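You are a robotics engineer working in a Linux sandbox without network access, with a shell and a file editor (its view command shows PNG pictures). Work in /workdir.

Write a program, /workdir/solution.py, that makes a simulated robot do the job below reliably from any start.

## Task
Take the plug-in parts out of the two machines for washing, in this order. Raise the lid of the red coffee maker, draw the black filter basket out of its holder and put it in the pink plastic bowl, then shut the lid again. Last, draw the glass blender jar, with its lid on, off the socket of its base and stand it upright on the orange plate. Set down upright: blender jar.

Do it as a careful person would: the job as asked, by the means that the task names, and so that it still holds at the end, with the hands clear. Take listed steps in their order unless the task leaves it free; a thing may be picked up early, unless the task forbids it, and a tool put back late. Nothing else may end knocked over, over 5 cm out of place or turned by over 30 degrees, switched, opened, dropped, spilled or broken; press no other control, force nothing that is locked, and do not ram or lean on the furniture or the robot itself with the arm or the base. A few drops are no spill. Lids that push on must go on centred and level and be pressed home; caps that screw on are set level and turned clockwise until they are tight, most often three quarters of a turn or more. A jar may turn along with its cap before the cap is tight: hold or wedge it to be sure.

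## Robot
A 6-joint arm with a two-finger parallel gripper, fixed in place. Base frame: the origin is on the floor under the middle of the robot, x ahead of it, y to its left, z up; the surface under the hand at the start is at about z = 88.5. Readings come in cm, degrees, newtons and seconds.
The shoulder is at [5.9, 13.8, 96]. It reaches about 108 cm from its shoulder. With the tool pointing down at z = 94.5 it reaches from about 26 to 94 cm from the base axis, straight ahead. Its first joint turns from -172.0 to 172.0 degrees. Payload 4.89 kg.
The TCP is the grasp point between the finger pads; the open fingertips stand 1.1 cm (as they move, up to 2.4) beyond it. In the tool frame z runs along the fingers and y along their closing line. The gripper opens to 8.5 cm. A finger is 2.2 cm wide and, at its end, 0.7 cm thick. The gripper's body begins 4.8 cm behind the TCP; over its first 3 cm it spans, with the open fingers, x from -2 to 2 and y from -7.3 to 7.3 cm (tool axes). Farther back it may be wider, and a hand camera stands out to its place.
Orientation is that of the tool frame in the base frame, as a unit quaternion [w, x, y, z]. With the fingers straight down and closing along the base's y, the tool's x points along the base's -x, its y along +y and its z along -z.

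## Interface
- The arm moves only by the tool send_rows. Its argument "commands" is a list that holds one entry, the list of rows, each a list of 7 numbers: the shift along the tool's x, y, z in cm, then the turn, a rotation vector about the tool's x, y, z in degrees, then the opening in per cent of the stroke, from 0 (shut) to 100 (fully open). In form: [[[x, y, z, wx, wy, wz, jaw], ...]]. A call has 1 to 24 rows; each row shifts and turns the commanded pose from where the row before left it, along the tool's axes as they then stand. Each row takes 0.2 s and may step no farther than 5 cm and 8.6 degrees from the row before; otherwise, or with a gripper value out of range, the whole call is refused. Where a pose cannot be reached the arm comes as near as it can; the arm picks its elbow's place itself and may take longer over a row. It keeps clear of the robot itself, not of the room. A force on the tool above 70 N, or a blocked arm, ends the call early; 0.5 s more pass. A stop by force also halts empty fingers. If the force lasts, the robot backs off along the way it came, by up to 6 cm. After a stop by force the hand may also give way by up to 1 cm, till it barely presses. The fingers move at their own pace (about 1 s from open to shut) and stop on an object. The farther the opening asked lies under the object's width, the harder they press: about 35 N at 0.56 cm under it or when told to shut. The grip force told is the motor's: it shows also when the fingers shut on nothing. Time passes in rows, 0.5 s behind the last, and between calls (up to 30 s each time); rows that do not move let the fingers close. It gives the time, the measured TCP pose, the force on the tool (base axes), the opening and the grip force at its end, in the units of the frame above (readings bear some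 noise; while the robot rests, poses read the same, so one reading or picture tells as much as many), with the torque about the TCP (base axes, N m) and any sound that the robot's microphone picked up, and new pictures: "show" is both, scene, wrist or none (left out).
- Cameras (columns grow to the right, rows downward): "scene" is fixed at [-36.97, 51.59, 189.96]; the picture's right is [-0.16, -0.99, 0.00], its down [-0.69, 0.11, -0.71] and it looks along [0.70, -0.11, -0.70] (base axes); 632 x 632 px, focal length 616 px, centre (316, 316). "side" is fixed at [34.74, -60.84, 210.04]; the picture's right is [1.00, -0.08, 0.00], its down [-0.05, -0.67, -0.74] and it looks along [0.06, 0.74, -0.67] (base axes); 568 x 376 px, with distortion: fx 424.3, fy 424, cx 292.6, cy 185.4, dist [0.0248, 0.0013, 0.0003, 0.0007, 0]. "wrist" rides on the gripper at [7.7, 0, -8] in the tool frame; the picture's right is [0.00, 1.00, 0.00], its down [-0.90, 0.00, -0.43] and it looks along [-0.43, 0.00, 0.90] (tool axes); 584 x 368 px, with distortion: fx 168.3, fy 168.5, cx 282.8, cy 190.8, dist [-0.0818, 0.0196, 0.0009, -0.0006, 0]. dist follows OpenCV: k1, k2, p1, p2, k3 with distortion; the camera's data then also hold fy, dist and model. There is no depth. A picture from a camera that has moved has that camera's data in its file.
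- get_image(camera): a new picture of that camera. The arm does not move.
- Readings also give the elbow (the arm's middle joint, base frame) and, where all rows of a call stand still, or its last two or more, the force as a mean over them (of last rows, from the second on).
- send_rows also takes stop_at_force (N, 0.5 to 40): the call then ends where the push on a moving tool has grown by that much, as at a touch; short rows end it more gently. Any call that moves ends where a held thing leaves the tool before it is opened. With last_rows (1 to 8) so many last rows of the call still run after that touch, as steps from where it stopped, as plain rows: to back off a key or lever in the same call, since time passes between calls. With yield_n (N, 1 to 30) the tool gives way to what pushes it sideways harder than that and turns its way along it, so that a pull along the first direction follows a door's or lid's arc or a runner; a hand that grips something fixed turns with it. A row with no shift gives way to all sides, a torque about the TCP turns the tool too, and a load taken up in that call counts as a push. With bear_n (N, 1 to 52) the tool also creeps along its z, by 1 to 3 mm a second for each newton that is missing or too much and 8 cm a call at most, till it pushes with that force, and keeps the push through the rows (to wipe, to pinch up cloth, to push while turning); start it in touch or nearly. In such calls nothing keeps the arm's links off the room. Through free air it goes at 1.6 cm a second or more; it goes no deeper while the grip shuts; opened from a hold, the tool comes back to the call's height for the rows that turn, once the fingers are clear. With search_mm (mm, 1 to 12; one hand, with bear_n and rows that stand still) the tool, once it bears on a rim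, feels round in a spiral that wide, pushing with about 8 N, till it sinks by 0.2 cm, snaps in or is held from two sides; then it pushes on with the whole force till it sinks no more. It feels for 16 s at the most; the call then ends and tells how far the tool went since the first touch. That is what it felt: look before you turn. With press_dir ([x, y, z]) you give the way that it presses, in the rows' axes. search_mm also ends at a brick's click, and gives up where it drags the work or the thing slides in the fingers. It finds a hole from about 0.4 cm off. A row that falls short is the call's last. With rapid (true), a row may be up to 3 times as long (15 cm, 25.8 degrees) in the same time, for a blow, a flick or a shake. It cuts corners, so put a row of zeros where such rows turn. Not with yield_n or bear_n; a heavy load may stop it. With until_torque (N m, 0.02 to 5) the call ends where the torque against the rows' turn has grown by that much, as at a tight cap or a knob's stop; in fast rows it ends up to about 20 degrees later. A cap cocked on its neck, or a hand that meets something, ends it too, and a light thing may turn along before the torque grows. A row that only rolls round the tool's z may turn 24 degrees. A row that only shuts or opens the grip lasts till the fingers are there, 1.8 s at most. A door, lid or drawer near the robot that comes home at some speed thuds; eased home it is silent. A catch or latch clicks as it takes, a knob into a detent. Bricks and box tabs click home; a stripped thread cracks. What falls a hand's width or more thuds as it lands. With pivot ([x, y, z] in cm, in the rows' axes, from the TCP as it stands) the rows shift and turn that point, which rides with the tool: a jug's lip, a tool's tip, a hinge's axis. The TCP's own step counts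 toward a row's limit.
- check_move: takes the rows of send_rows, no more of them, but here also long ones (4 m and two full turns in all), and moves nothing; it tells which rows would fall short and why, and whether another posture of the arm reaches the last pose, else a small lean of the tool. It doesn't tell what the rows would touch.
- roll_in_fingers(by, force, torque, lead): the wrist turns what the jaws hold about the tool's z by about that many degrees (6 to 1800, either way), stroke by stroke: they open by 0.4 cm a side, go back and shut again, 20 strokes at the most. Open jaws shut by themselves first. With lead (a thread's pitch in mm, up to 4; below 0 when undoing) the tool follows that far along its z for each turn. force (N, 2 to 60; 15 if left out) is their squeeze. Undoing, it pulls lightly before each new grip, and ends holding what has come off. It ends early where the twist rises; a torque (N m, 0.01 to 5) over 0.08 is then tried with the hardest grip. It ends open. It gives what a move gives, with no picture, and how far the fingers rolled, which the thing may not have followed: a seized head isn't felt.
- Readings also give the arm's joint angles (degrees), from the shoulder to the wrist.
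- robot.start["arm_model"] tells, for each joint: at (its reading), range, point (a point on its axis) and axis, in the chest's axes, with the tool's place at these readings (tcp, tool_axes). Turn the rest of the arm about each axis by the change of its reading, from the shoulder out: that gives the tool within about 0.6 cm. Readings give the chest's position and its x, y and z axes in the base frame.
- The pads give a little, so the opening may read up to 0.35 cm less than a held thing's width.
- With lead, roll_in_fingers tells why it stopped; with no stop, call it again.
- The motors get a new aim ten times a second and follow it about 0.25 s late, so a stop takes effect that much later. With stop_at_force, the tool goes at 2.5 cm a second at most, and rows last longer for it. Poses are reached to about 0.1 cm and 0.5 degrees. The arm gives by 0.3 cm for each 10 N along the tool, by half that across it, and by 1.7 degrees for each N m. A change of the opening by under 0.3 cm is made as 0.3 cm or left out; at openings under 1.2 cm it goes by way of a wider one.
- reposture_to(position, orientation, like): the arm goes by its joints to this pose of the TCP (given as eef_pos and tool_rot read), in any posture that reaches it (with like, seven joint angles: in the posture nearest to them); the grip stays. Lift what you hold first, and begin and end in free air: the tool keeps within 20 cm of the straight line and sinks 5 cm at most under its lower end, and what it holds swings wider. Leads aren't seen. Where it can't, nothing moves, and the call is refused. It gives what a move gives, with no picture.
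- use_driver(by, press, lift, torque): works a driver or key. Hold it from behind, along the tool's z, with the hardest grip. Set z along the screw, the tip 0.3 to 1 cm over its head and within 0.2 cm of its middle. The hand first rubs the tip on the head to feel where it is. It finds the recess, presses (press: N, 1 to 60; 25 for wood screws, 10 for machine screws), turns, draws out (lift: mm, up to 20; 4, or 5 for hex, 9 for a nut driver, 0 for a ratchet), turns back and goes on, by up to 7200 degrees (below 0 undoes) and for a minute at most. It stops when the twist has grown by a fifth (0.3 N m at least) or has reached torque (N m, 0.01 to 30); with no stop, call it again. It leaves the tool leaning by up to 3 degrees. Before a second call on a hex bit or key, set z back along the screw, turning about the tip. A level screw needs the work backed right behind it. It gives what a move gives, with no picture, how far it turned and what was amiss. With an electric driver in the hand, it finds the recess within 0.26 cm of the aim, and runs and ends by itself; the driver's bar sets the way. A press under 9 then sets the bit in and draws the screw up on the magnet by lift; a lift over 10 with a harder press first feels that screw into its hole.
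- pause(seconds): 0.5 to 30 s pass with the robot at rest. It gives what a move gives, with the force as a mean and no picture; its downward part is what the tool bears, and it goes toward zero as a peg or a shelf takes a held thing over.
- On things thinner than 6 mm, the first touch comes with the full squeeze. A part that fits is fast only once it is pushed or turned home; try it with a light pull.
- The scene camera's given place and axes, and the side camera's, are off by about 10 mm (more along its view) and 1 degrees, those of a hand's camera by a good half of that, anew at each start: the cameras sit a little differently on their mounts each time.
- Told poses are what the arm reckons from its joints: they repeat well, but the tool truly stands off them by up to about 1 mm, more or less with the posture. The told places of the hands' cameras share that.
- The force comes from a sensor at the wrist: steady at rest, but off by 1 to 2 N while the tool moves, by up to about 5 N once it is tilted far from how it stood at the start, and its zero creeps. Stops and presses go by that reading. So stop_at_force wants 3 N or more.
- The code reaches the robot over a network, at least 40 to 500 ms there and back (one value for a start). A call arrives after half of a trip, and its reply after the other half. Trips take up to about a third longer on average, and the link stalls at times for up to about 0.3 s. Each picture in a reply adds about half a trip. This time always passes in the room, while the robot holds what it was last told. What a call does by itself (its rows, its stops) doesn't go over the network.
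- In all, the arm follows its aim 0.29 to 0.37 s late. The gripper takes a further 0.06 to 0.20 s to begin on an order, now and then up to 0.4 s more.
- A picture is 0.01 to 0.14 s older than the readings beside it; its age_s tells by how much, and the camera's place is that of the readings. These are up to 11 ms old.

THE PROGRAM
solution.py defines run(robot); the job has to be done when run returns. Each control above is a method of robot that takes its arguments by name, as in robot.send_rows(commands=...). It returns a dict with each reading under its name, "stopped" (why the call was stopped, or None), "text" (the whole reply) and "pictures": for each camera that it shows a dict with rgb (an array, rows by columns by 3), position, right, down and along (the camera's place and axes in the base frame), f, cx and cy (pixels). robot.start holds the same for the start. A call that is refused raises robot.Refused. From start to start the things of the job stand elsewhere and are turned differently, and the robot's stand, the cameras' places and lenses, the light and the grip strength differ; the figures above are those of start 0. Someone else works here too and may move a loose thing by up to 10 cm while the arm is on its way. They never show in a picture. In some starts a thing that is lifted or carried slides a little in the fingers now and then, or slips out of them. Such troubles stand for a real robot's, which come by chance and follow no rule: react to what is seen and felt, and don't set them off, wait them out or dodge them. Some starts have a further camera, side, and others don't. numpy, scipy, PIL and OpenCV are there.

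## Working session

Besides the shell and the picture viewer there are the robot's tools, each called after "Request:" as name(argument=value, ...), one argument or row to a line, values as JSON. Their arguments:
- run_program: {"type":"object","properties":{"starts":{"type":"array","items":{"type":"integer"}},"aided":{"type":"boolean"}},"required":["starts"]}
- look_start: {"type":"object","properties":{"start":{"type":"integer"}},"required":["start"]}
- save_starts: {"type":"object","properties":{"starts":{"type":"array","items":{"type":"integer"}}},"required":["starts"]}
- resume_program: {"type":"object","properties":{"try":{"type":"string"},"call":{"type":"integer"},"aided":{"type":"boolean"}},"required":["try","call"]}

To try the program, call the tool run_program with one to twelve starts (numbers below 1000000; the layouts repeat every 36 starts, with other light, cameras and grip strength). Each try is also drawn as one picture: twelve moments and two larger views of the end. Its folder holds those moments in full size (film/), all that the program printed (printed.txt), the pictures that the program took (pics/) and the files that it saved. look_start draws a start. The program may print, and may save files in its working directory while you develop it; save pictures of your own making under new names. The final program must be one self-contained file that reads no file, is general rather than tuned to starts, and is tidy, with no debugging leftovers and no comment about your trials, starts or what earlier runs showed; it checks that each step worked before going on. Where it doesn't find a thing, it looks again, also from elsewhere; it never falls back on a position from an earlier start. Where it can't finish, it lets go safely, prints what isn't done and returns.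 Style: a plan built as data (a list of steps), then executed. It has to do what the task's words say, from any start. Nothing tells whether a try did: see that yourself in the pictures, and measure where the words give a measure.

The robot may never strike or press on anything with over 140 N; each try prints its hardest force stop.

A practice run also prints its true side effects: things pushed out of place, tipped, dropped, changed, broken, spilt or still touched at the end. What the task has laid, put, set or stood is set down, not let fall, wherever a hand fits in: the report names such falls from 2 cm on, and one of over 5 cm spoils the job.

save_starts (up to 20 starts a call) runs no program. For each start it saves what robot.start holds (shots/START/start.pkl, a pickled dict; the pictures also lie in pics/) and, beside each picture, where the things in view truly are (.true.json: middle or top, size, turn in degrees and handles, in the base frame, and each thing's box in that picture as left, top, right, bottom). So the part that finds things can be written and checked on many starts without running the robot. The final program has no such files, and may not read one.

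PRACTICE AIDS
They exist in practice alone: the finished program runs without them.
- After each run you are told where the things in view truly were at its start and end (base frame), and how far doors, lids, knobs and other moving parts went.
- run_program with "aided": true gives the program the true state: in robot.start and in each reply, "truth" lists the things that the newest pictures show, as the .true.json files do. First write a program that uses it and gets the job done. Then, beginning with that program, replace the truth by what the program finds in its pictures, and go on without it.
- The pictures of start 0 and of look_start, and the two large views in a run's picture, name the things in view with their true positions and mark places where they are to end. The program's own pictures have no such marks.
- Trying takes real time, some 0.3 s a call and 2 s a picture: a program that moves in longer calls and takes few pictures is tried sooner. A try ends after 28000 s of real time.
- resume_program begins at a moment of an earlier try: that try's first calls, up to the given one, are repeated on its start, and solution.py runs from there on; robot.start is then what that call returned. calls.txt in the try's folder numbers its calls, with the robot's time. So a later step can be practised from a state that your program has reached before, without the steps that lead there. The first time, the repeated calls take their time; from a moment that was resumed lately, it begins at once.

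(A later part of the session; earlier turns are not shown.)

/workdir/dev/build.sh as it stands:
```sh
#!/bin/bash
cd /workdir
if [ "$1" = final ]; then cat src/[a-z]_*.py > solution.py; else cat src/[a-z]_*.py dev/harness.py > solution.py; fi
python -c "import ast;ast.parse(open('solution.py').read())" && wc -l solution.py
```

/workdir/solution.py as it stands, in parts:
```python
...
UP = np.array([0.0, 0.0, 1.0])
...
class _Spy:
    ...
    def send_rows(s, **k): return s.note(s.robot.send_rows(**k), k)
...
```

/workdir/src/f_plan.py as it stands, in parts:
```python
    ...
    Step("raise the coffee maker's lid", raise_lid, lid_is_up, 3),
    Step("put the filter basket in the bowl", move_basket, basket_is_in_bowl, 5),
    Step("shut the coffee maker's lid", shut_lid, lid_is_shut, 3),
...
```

```bash
cd /workdir && grep -n -B8 -A30 "left the tool" runs/039_start108025/trace.txt | cut -c1-230; grep -h "left the tool" runs/*/trace.txt | grep -i basket | cut -c1-200; grep -l "left the tool" runs/*/trace.txt
```

```text
56-32 67s move<turn_towards<see_bail p[59.44 -16.56 123.47] F[3.4 -2.1 0.3] M[0.2 0.24 -0.02] w8.47 q[-37 -13 108 136 76 -15]   
57-33 69s move<see_bail<move_basket p[72.39 -24.86 130.88] F[2.5 -0.6 0.5] M[-0.01 0.05 -0.05] w8.47 q[-45 8 84 136 47 -35]   
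58-34 70s move<look<see_bail p[82.17 -23.41 124.46] F[2.2 -0.6 0.1] M[0.05 0.11 -0.02] w8.47 q[-35 24 62 118 64 -35]   
59-35 71s look<see_bail<move_basket p[82.18 -23.38 124.42] F[2.09 -0.63 0.35] M[0.05 0.12 0.0] w8.47 q[-34 23 63 118 64 -35]   
60-      = bail_lie  (95.05 0.74)
61-36 75s move<draw_basket<move_basket p[79.67 -23.81 121.9] F[2.1 -0.5 0.6] M[0.06 0.19 -0.02] w2.52 q[-34 24 60 107 71 54]   
62-37 78s move<draw_basket<move_basket p[81.69 -23.59 118.23] F[1.9 -0.9 0.7] M[0.1 0.18 0.02] w2.52 q[-33 26 62 112 71 56] feel6  
63-38 79s grip<draw_basket<move_basket p[81.68 -23.59 118.25] F[1.72 -0.9 1.09] M[0.1 0.15 0.02] w0.55 q[-33 26 62 112 71 56]   
64:39 83s move<draw_basket<move_basket p[80.21 -23.77 126.24] F[2.5 -1.1 -0.1] M[0.12 0.12 0.02] w0.00 q[-36 21 64 117 63 56] feel10 stopped in row 7: the held thing left the tool; the commande 
65-40 84s grip<put_basket_down<free_hand p[80.21 -23.79 126.24] F[2.5 -0.87 -0.2] M[0.11 0.15 0.01] w0.00 q[-36 21 64 117 63 56]   
66-41 86s grip<leave_bail<put_basket_down p[80.21 -23.79 126.24] F[2.53 -0.91 -0.22] M[0.1 0.12 0.01] w2.59 q[-36 21 64 117 63 56]   
67-42 88s move<leave_bail<put_basket_down p[77.59 -24.09 129.24] F[2.5 -0.8 0.5] M[0.05 0.19 -0.03] w2.59 q[-38 18 64 113 62 55] feel4  
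68-43 90s move<free_hand p[77.6 -24.09 129.23] F[2.72 -0.6 0.48] M[0.04 0.21 -0.04] w2.59 q[-38 18 64 113 62 55] feel6  
69-44 92s move<turn_towards<see_bail p[59.52 -16.5 123.54] F[3.5 -1.8 -0.3] M[0.15 0.19 -0.07] w8.47 q[-37 -13 107 135 77 -15]   
70-45 94s move<see_bail<move_basket p[72.25 -24.84 130.96] F[2.6 -0.7 0.0] M[-0.01 0.01 -0.04] w8.47 q[-46 7 84 136 47 -35]   
71-46 96s move<look<see_bail p[82.18 -23.41 124.49] F[2.2 -0.9 0.5] M[0.06 0.14 0.0] w8.47 q[-34 24 62 117 64 -35]   
72-47 97s look<see_bail<move_basket p[82.18 -23.44 124.51] F[2.14 -0.88 0.4] M[0.08 0.12 0.01] w8.47 q[-34 24 62 118 64 -34]   
73-      TRUE filter basket [82.1 -23.4 113.0] -85.0 0
74-      = bail_lie  (95.05 0.72)
75-48 101s move<draw_basket<move_basket p[79.76 -23.8 121.77] F[2.2 -0.8 0.4] M[0.09 0.21 0.01] w2.52 q[-34 24 61 108 70 55]   
76-49 103s move<draw_basket<move_basket p[81.71 -23.59 118.23] F[1.2 -0.8 0.2] M[0.07 0.07 0.01] w2.52 q[-33 26 62 112 71 55] feel6  
77-50 105s grip<draw_basket<move_basket p[81.72 -23.59 118.22] F[1.56 -0.53 0.26] M[0.02 0.08 -0.03] w0.55 q[-33 26 62 112 71 55]   
78-51 110s move<draw_basket<move_basket p[78.92 -23.98 129.81] F[2.7 -0.8 -0.4] M[0.04 0.08 0.0] w0.55 q[-39 16 72 129 55 58] feel10  
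79-52 112s move<draw_basket<move_basket p[64.65 -25.79 129.88] F[3.2 -0.9 0.0] M[0.03 0.18 0.01] w0.55 q[-51 -1 90 122 47 46]   
80-53 115s move<look<find p[42.91 -13.63 118.26] F[1.1 0.5 -0.2] M[-0.08 0.06 0.0] w0.55 q[-60 -20 103 73 61 -17]   
81-54 116s look<find<lower_basket p[42.92 -13.63 118.26] F[0.84 0.43 -0.16] M[-0.06 -0.01 -0.02] w0.55 q[-60 -20 103 73 61 -18]   
82-      TRUE filter basket [42.8 -13.5 113.6] -45.0 3
83-      = locate bowl_shape ([37.31 -7.65 0.00] 0.94)
84-55 118s move<lower_basket<move_basket p[36.95 -8.0 113.24] F[0.7 0.7 0.5] M[-0.13 0.05 -0.03] w0.55 q[-64 -34 116 70 63 -23]   
85-56 119s move<look<find p[37.0 -8.02 107.31] F[0.6 0.6 0.1] M[-0.12 0.03 -0.02] w0.55 q[-65 -34 125 79 62 -23]   
86-57 120s look<find<lower_basket p[36.99 -8.02 107.29] F[0.66 0.57 0.11] M[-0.11 0.06 0.0] w0.55 q[-65 -34 126 79 62 -24]   
87-      TRUE filter basket [36.9 -7.9 102.9] -45.0 1
88-      = locate bowl_shape ([37.43 -7.67 0.00] 0.81)
89-58 122s move<lower_basket<move_basket p[37.07 -8.05 107.24] F[0.5 0.6 -0.1] M[-0.11 0.01 -0.03] w0.55 q[-64 -34 125 79 62 -23]   
90-59 124s move<lower_basket<move_basket p[37.1 -8.04 101.81] F[1.5 0.5 0.4] M[-0.12 0.15 0.04] w0.55 q[-64 -33 133 88 63 -23] feel4  
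91-60 128s move<lower_basket<move_basket p[37.18 -8.02 98.56] F[1.3 0.6 2.0] M[-0.12 0.05 0.0] w0.55 q[-64 -31 137 93 63 -22] feel3 stopped in row 14: the force on the tool changed by as much  
92-61 129s grip<leave_bail<move_basket p[37.18 -8.02 98.56] F[0.92 0.46 1.33] M[-0.13 0.08 0.01] w2.59 q[-64 -31 137 93 63 -22]   
93-62 132s move<leave_bail<move_basket p[35.8 -9.44 101.99] F[0.7 0.8 -0.2] M[-0.08 -0.01 -0.05] w2.59 q[-69 -33 132 84 63 -27] feel4  
94-63 133s move<move_basket p[35.77 -9.5 120.5] F[0.4 0.5 0.1] M[-0.07 -0.02 -0.05] w2.59 q[-69 -31 104 58 63 -27]   
33 72s move<draw_basket<move_basket p[81.61 -18.8 121.76] F[-2.3 -1.4 -1.6] M[0.22 -0.4 0.08] w0.00 q[-29 24 60 109 73 58] feel10 stopped in row 3: the held thing left the tool; the commande 
35 74s move<draw_basket<move_basket p[81.58 -13.77 122.33] F[-1.2 -0.2 0.9] M[0.06 -0.07 -0.05] w0.00 q[-25 22 63 111 74 59] feel10 stopped in row 4: the held thing left the tool; the commande 
39 90s move<draw_basket<move_basket p[82.05 -23.54 121.65] F[0.4 0.4 0.5] M[-0.01 0.1 -0.04] w0.00 q[-33 27 56 107 71 54] feel10 stopped in row 3: the held thing left the tool; the commande 
39 91s move<draw_basket<move_basket p[73.99 40.54 124.76] F[-0.6 0.0 -1.1] M[0.06 -0.12 -0.04] w0.00 q[14 24 60 114 68 59] feel10 stopped in row 6: the held thing left the tool; the commande 
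39 83s move<draw_basket<move_basket p[80.21 -23.77 126.24] F[2.5 -1.1 -0.1] M[0.12 0.12 0.02] w0.00 q[-36 21 64 117 63 56] feel10 stopped in row 7: the held thing left the tool; the commande 
runs/024_start44/trace.txt
runs/025_start52/trace.txt
runs/037_start72025/trace.txt
runs/037_start75/trace.txt
runs/039_start108025/trace.txt
```

```bash
cd /workdir && python - <<'EOF'
from PIL import Image
import json
fs=['049','065','080','095','110']
im=Image.new('RGB',(584*2,368*3))
for i,f in enumerate(fs):
    im.paste(Image.open(f'runs/038_start108025/pics/{f}_wrist.png').resize((584,368)),(584*(i%2),368*(i//2)))
im.save('/tmp/slips.png')
EOF
```

```text
(no output)
```

View /tmp/slips.png

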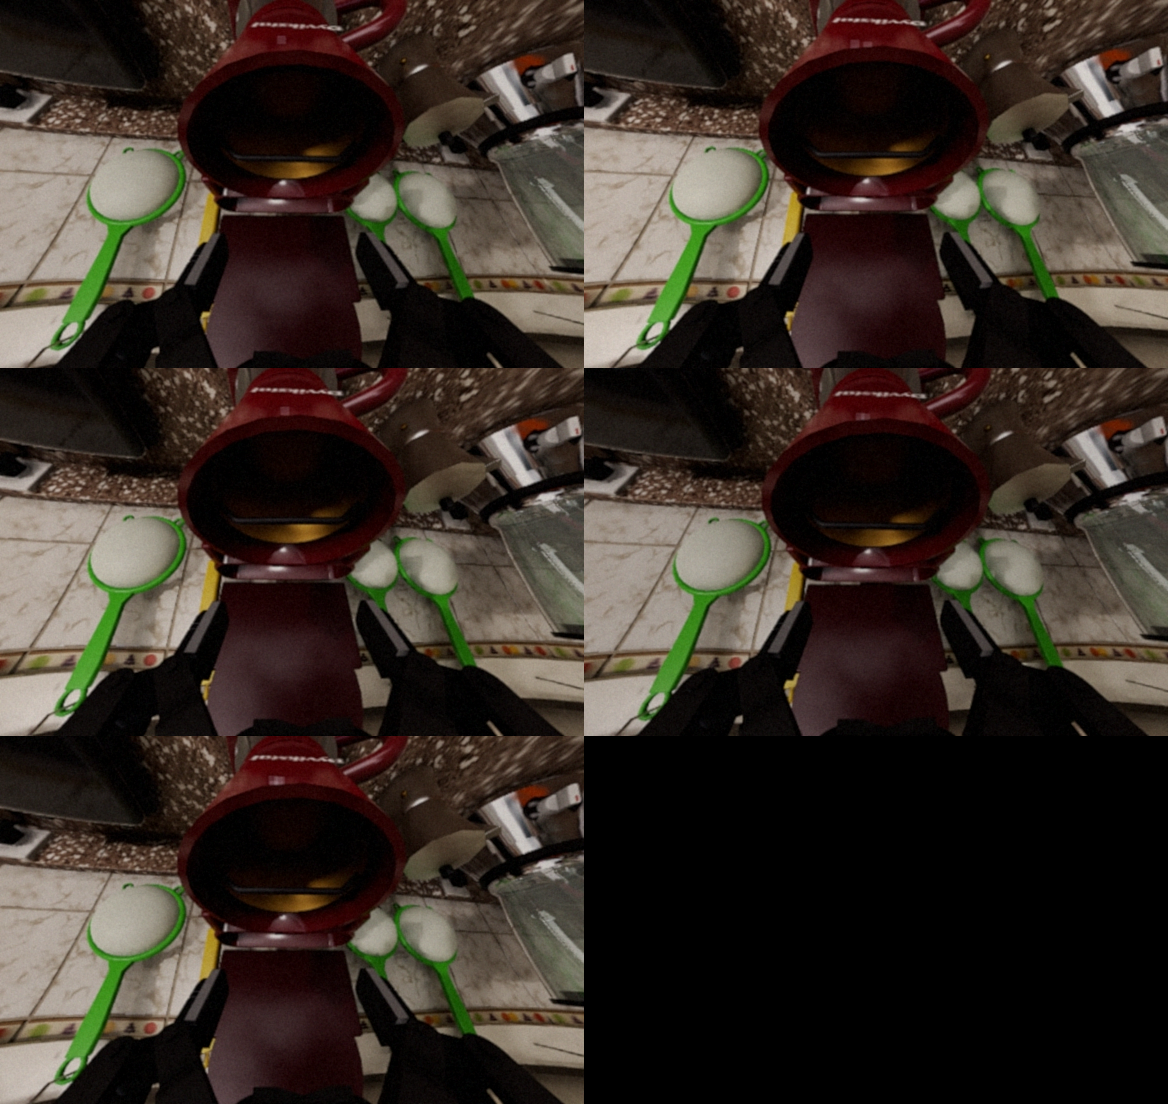

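```bash
cd /workdir && dev/build.sh final && cat >> solution.py <<'EOF'


def run(robot):
    st = robot.start
    w, x, y, z = st["tool_rot"]
    R = Rotation.from_quat([x, y, z, w]).as_matrix()
    def basket(r):
        return [(t['centre'], t.get('yaw'), t.get('tilt')) for t in r.get('truth') or [] if t['name'] == 'filter basket']
    r = robot.send_rows(commands=[[[0, 0, 0, 0, 0, 0, 0]] * 3], show="both")
    print(r['eef_pos'], r.get('mean force'), r['moment'], r['width'], r['finger_force'], basket(r))
    for i in range(10):
        r = robot.send_rows(commands=[[[*map(float, R.T @ (0.5 * UP)), 0, 0, 0, 0]] + [[0, 0, 0, 0, 0, 0, 0]] * 3], show="both")
        print(r['eef_pos'], r.get('mean force'), r['moment'], r['width'], r['finger_force'], basket(r), r['stopped'])
EOF
```

```text
1199 solution.py
```

Request:
resume_program(
  try="038_start108025",
  call=54,
  aided=true,
)

```text
start 108025: the program ran to its end; ended at 123 s after 11 calls; force stops 0; side effects: coffee basket was dropped, not set down; filter basket was let fall 8 cm into its place; picture: runs/040_start108025/film.png
truly, at the start (base frame, cm): coffee maker lid middle [85.6, -23.2, 120.2], turned to 8.8 degrees (shut 0.0, open 82.0); filter basket middle [82.5, -23.5, 113.0], turned -84.0 degrees; plastic bowl middle [37.4, -7.8, 91.8], turned 161.0 degrees; blender jar middle [88.4, 27.3, 113.8], turned 108.0 degrees; plastic plate middle [56.0, 22.4, 89.5], turned 73.0 degrees; blender lid middle [89.0, 25.5, 126.4], turned -72.0 degrees; microwave power dial middle [72.5, 40.1, 106.3], turned to 0.0 degrees (shut 0.0, open 140.0); moka pot top middle [88.2, 0.2, 102.9], turned -30.0 degrees
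truly, at the end (base frame, cm): coffee maker lid middle [93.1, -22.4, 128.0], turned to 79.0 degrees (shut 0.0, open 82.0); filter basket middle [82.1, -23.6, 113.0], turned -82.0 degrees; plastic bowl middle [37.4, -7.8, 91.8], turned 161.0 degrees; blender jar middle [88.4, 27.3, 113.8], turned 108.0 degrees; plastic plate middle [56.0, 22.4, 89.5], turned 73.0 degrees; squeezer arm middle [99.2, -33.3, 124.7], turned to 0.0 degrees (shut 0.0, open 130.0); lime squeezer middle [100.9, -33.3, 124.5], turned 180.0 degrees; coffee carafe middle [80.8, -20.8, 99.6], turned 121.0 degrees; coffee maker middle [84.7, -23.3, 103.3], turned -84.0 degrees; strainer middle [99.5, -2.9, 119.7], turned -90.0 degrees; strainer middle [99.6, -48.5, 118.9], turned -90.0 degrees; moka pot top middle [88.2, 0.2, 102.9], turned -30.0 degrees; coffee maker switch middle [73.8, -22.0, 90.3], slid to -0.0 (shut 0.0, open 0.3); side plate middle [88.0, -3.5, 156.1], turned 0.0 degrees; side plate middle [88.0, -3.5, 156.9], turned 0.0 degrees; side plate middle [88.0, -3.5, 157.7], turned 0.0 degrees
truly, parts that move: coffee maker lid turns from 0 (shut) to 82 (open) degrees: 8.8 at the start, 8.8 to 79 on the way, 79 at the end; microwave power dial turns from 0 (shut) to 140 (open) degrees: 0 at the start, 0 to 0 on the way, 0 at the end; blender dial turns from 0 (shut) to 120 (open) degrees: 0 at the start, 0 to 0 on the way, 0 at the end; microwave time dial turns from 0 (shut) to 240 (open) degrees: -0 at the start, -0 to -0 on the way, -0 at the end; blender rotor turns from 0 (shut) to 360 (open) degrees: 0 at the start, 0 to 0 on the way, 0 at the end; microwave door turns from 0 (shut) to 95 (open) degrees: 0 at the start, 0 to 0 on the way, 0 at the end; corner cupboard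 right door turns from 0 (shut) to 100 (open) degrees: 0 at the start, 0 to 0 on the way, 0 at the end; coffee maker switch slides from 0 (shut) to 3 (open) mm: -0 at the start, -0 to -0 on the way, -0 at the end
[81.7, -23.58, 118.21] [2.15, -0.73, 0.63] [0.07, 0.22, -0.02] 0.55 29.4 [([82.3, -23.6, 113.0], -82.0, 0)]
[81.73, -23.59, 118.71] [2.16, -0.77, -0.48] [0.06, 0.17, -0.01] 0.55 29.5 [([82.3, -23.6, 113.5], -82.0, 0)] None
[81.72, -23.59, 119.2] [1.75, -0.5, -0.27] [0.04, 0.17, -0.03] 0.55 30.3 [([82.3, -23.6, 114.0], -82.0, 0)] None
[81.72, -23.58, 119.71] [2.31, -0.63, -0.58] [0.06, 0.18, -0.02] 0.55 30.3 [([82.3, -23.6, 114.5], -82.0, 0)] None
[81.71, -23.61, 120.18] [1.8, -0.67, -0.09] [0.04, 0.18, -0.04] 0.55 29.6 [([82.3, -23.6, 115.0], -82.0, 0)] None
[81.74, -23.6, 120.72] [1.83, -0.97, 0.0] [0.11, 0.09, 0.0] 0.0 23.2 [([82.1, -23.6, 113.0], -82.0, 0)] stopped in row 4: the held thing left the tool; the commanded pose is now the measured one
[81.71, -23.59, 121.2] [2.0, -0.47, -0.39] [0.07, 0.1, -0.02] 0.0 23.4 [([82.1, -23.6, 113.0], -82.0, 0)] None
[81.72, -23.58, 121.71] [1.71, -0.38, 0.0] [0.05, 0.07, -0.03] 0.0 23.1 [([82.1, -23.6, 113.0], -82.0, 0)] None
[81.71, -23.62, 122.21] [2.03, -0.28, 0.45] [-0.02, 0.19, -0.06] 0.0 23.8 [([82.1, -23.6, 113.0], -82.0, 0)] None
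[81.75, -23.63, 122.7] [2.04, -0.47, 0.11] [0.08, 0.17, -0.02] 0.0 23.1 [([82.1, -23.6, 113.0], -82.0, 0)] None
[81.73, -23.63, 123.23] [1.94, -0.76, 0.2] [0.07, 0.14, -0.02] 0.0 23.6 [([82.1, -23.6, 113.0], -82.0, 0)] None
```

```bash
cd /workdir && for f in runs/02[4-9]*/trace.txt runs/03*/trace.txt; do z=$(grep "lower_basket" $f | grep feel3 | tail -1 | sed -E 's/.*p\[[-0-9.]+ [-0-9.]+ ([0-9.]+)\].*feel3(.{0,12}).*/\1 \2/'); echo "$(basename $(dirname $f)) $z $(grep -c 'left the tool' $f)"; done | awk 'NF>2' | sort -k2 -n | awk '{print $1,$2,$3,$NF}' | column -c 160
```

```text
bash: column: command not found
```

```bash
cd /workdir && for f in runs/02[4-9]*/trace.txt runs/03*/trace.txt; do z=$(grep "lower_basket" $f | grep feel3 | tail -1 | sed -E 's/.*p\[[-0-9.]+ [-0-9.]+ ([0-9.]+)\].*feel3(.{0,8}).*/\1 \2/'); echo "$(basename $(dirname $f)) $z $(grep -c 'left the tool' $f)"; done | awk 'NF>2' | sort -k2 -n | paste - - -
```

```text
031_start74 98.56  stopped 0	039_start108025 98.56  stopped 1	025_start52 98.79  stopped 1
025_start60 98.83  stopped 0	027_start38 98.83  stopped 0	024_start40 98.85  stopped 0
024_start43 98.93  stopped 0	037_start74 98.99  stopped 0	037_start75 99.01  stopped 1
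026_start38 99.07  stopped 0	025_start58 99.09  stopped 0	027_start45 99.12  stopped 0
031_start75 99.12  stopped 0	024_start45 99.25  stopped 0	025_start57 99.28  stopped 0
031_start3636 99.29  stopped 0	025_start61 99.35  stopped 0	025_start63 99.36  stopped 0
026_start49 99.36  stopped 0	025_start62 99.38  stopped 0	024_start44 99.39  stopped 1
024_start10 99.42  stopped 0	024_start48 99.42  stopped 0	024_start49 99.42  stopped 0
026_start48 99.44  stopped 0	031_start65 99.44  stopped 0	025_start56 99.45  stopped 0
026_start47 99.46  stopped 0	025_start55 99.48  stopped 0	024_start41 99.49  stopped 0
027_start48 99.49  stopped 0	027_start47 99.5  stopped 0	025_start53 99.51  stopped 0
037_start72025 99.51  stopped 1	024_start39 99.54  stopped 0	025_start54 99.55  stopped 0
025_start59 99.55  stopped 0	031_start3674 99.58  stopped 0	037_start3636 99.58  stopped 0
037_start3674 99.63  stopped 0	026_start50 99.66  stopped 0	024_start50 99.78  stopped 0
```

```bash
cd /workdir && sed -i 's/move_basket, basket_is_in_bowl, 5)/move_basket, basket_is_in_bowl, 12)/' src/f_plan.py && dev/build.sh final && cp solution.py dev/final_v41.py && diff dev/final_v38.py solution.py; tail -12 solution.py
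```

```text
1199 solution.py
1157c1157
<     Step("put the filter basket in the bowl", move_basket, basket_is_in_bowl, 5),
---
>     Step("put the filter basket in the bowl", move_basket, basket_is_in_bowl, 12),
            if not free_hand(job):
                break
    return False


def run(robot):
    job = Job(robot)
    for number, step in enumerate(PLAN):
        if not carry_out(job, step):
            print("Not done: " + "; ".join(left.name for left in PLAN[number:]))
            return
        print(f"Done: {step.name}")
```

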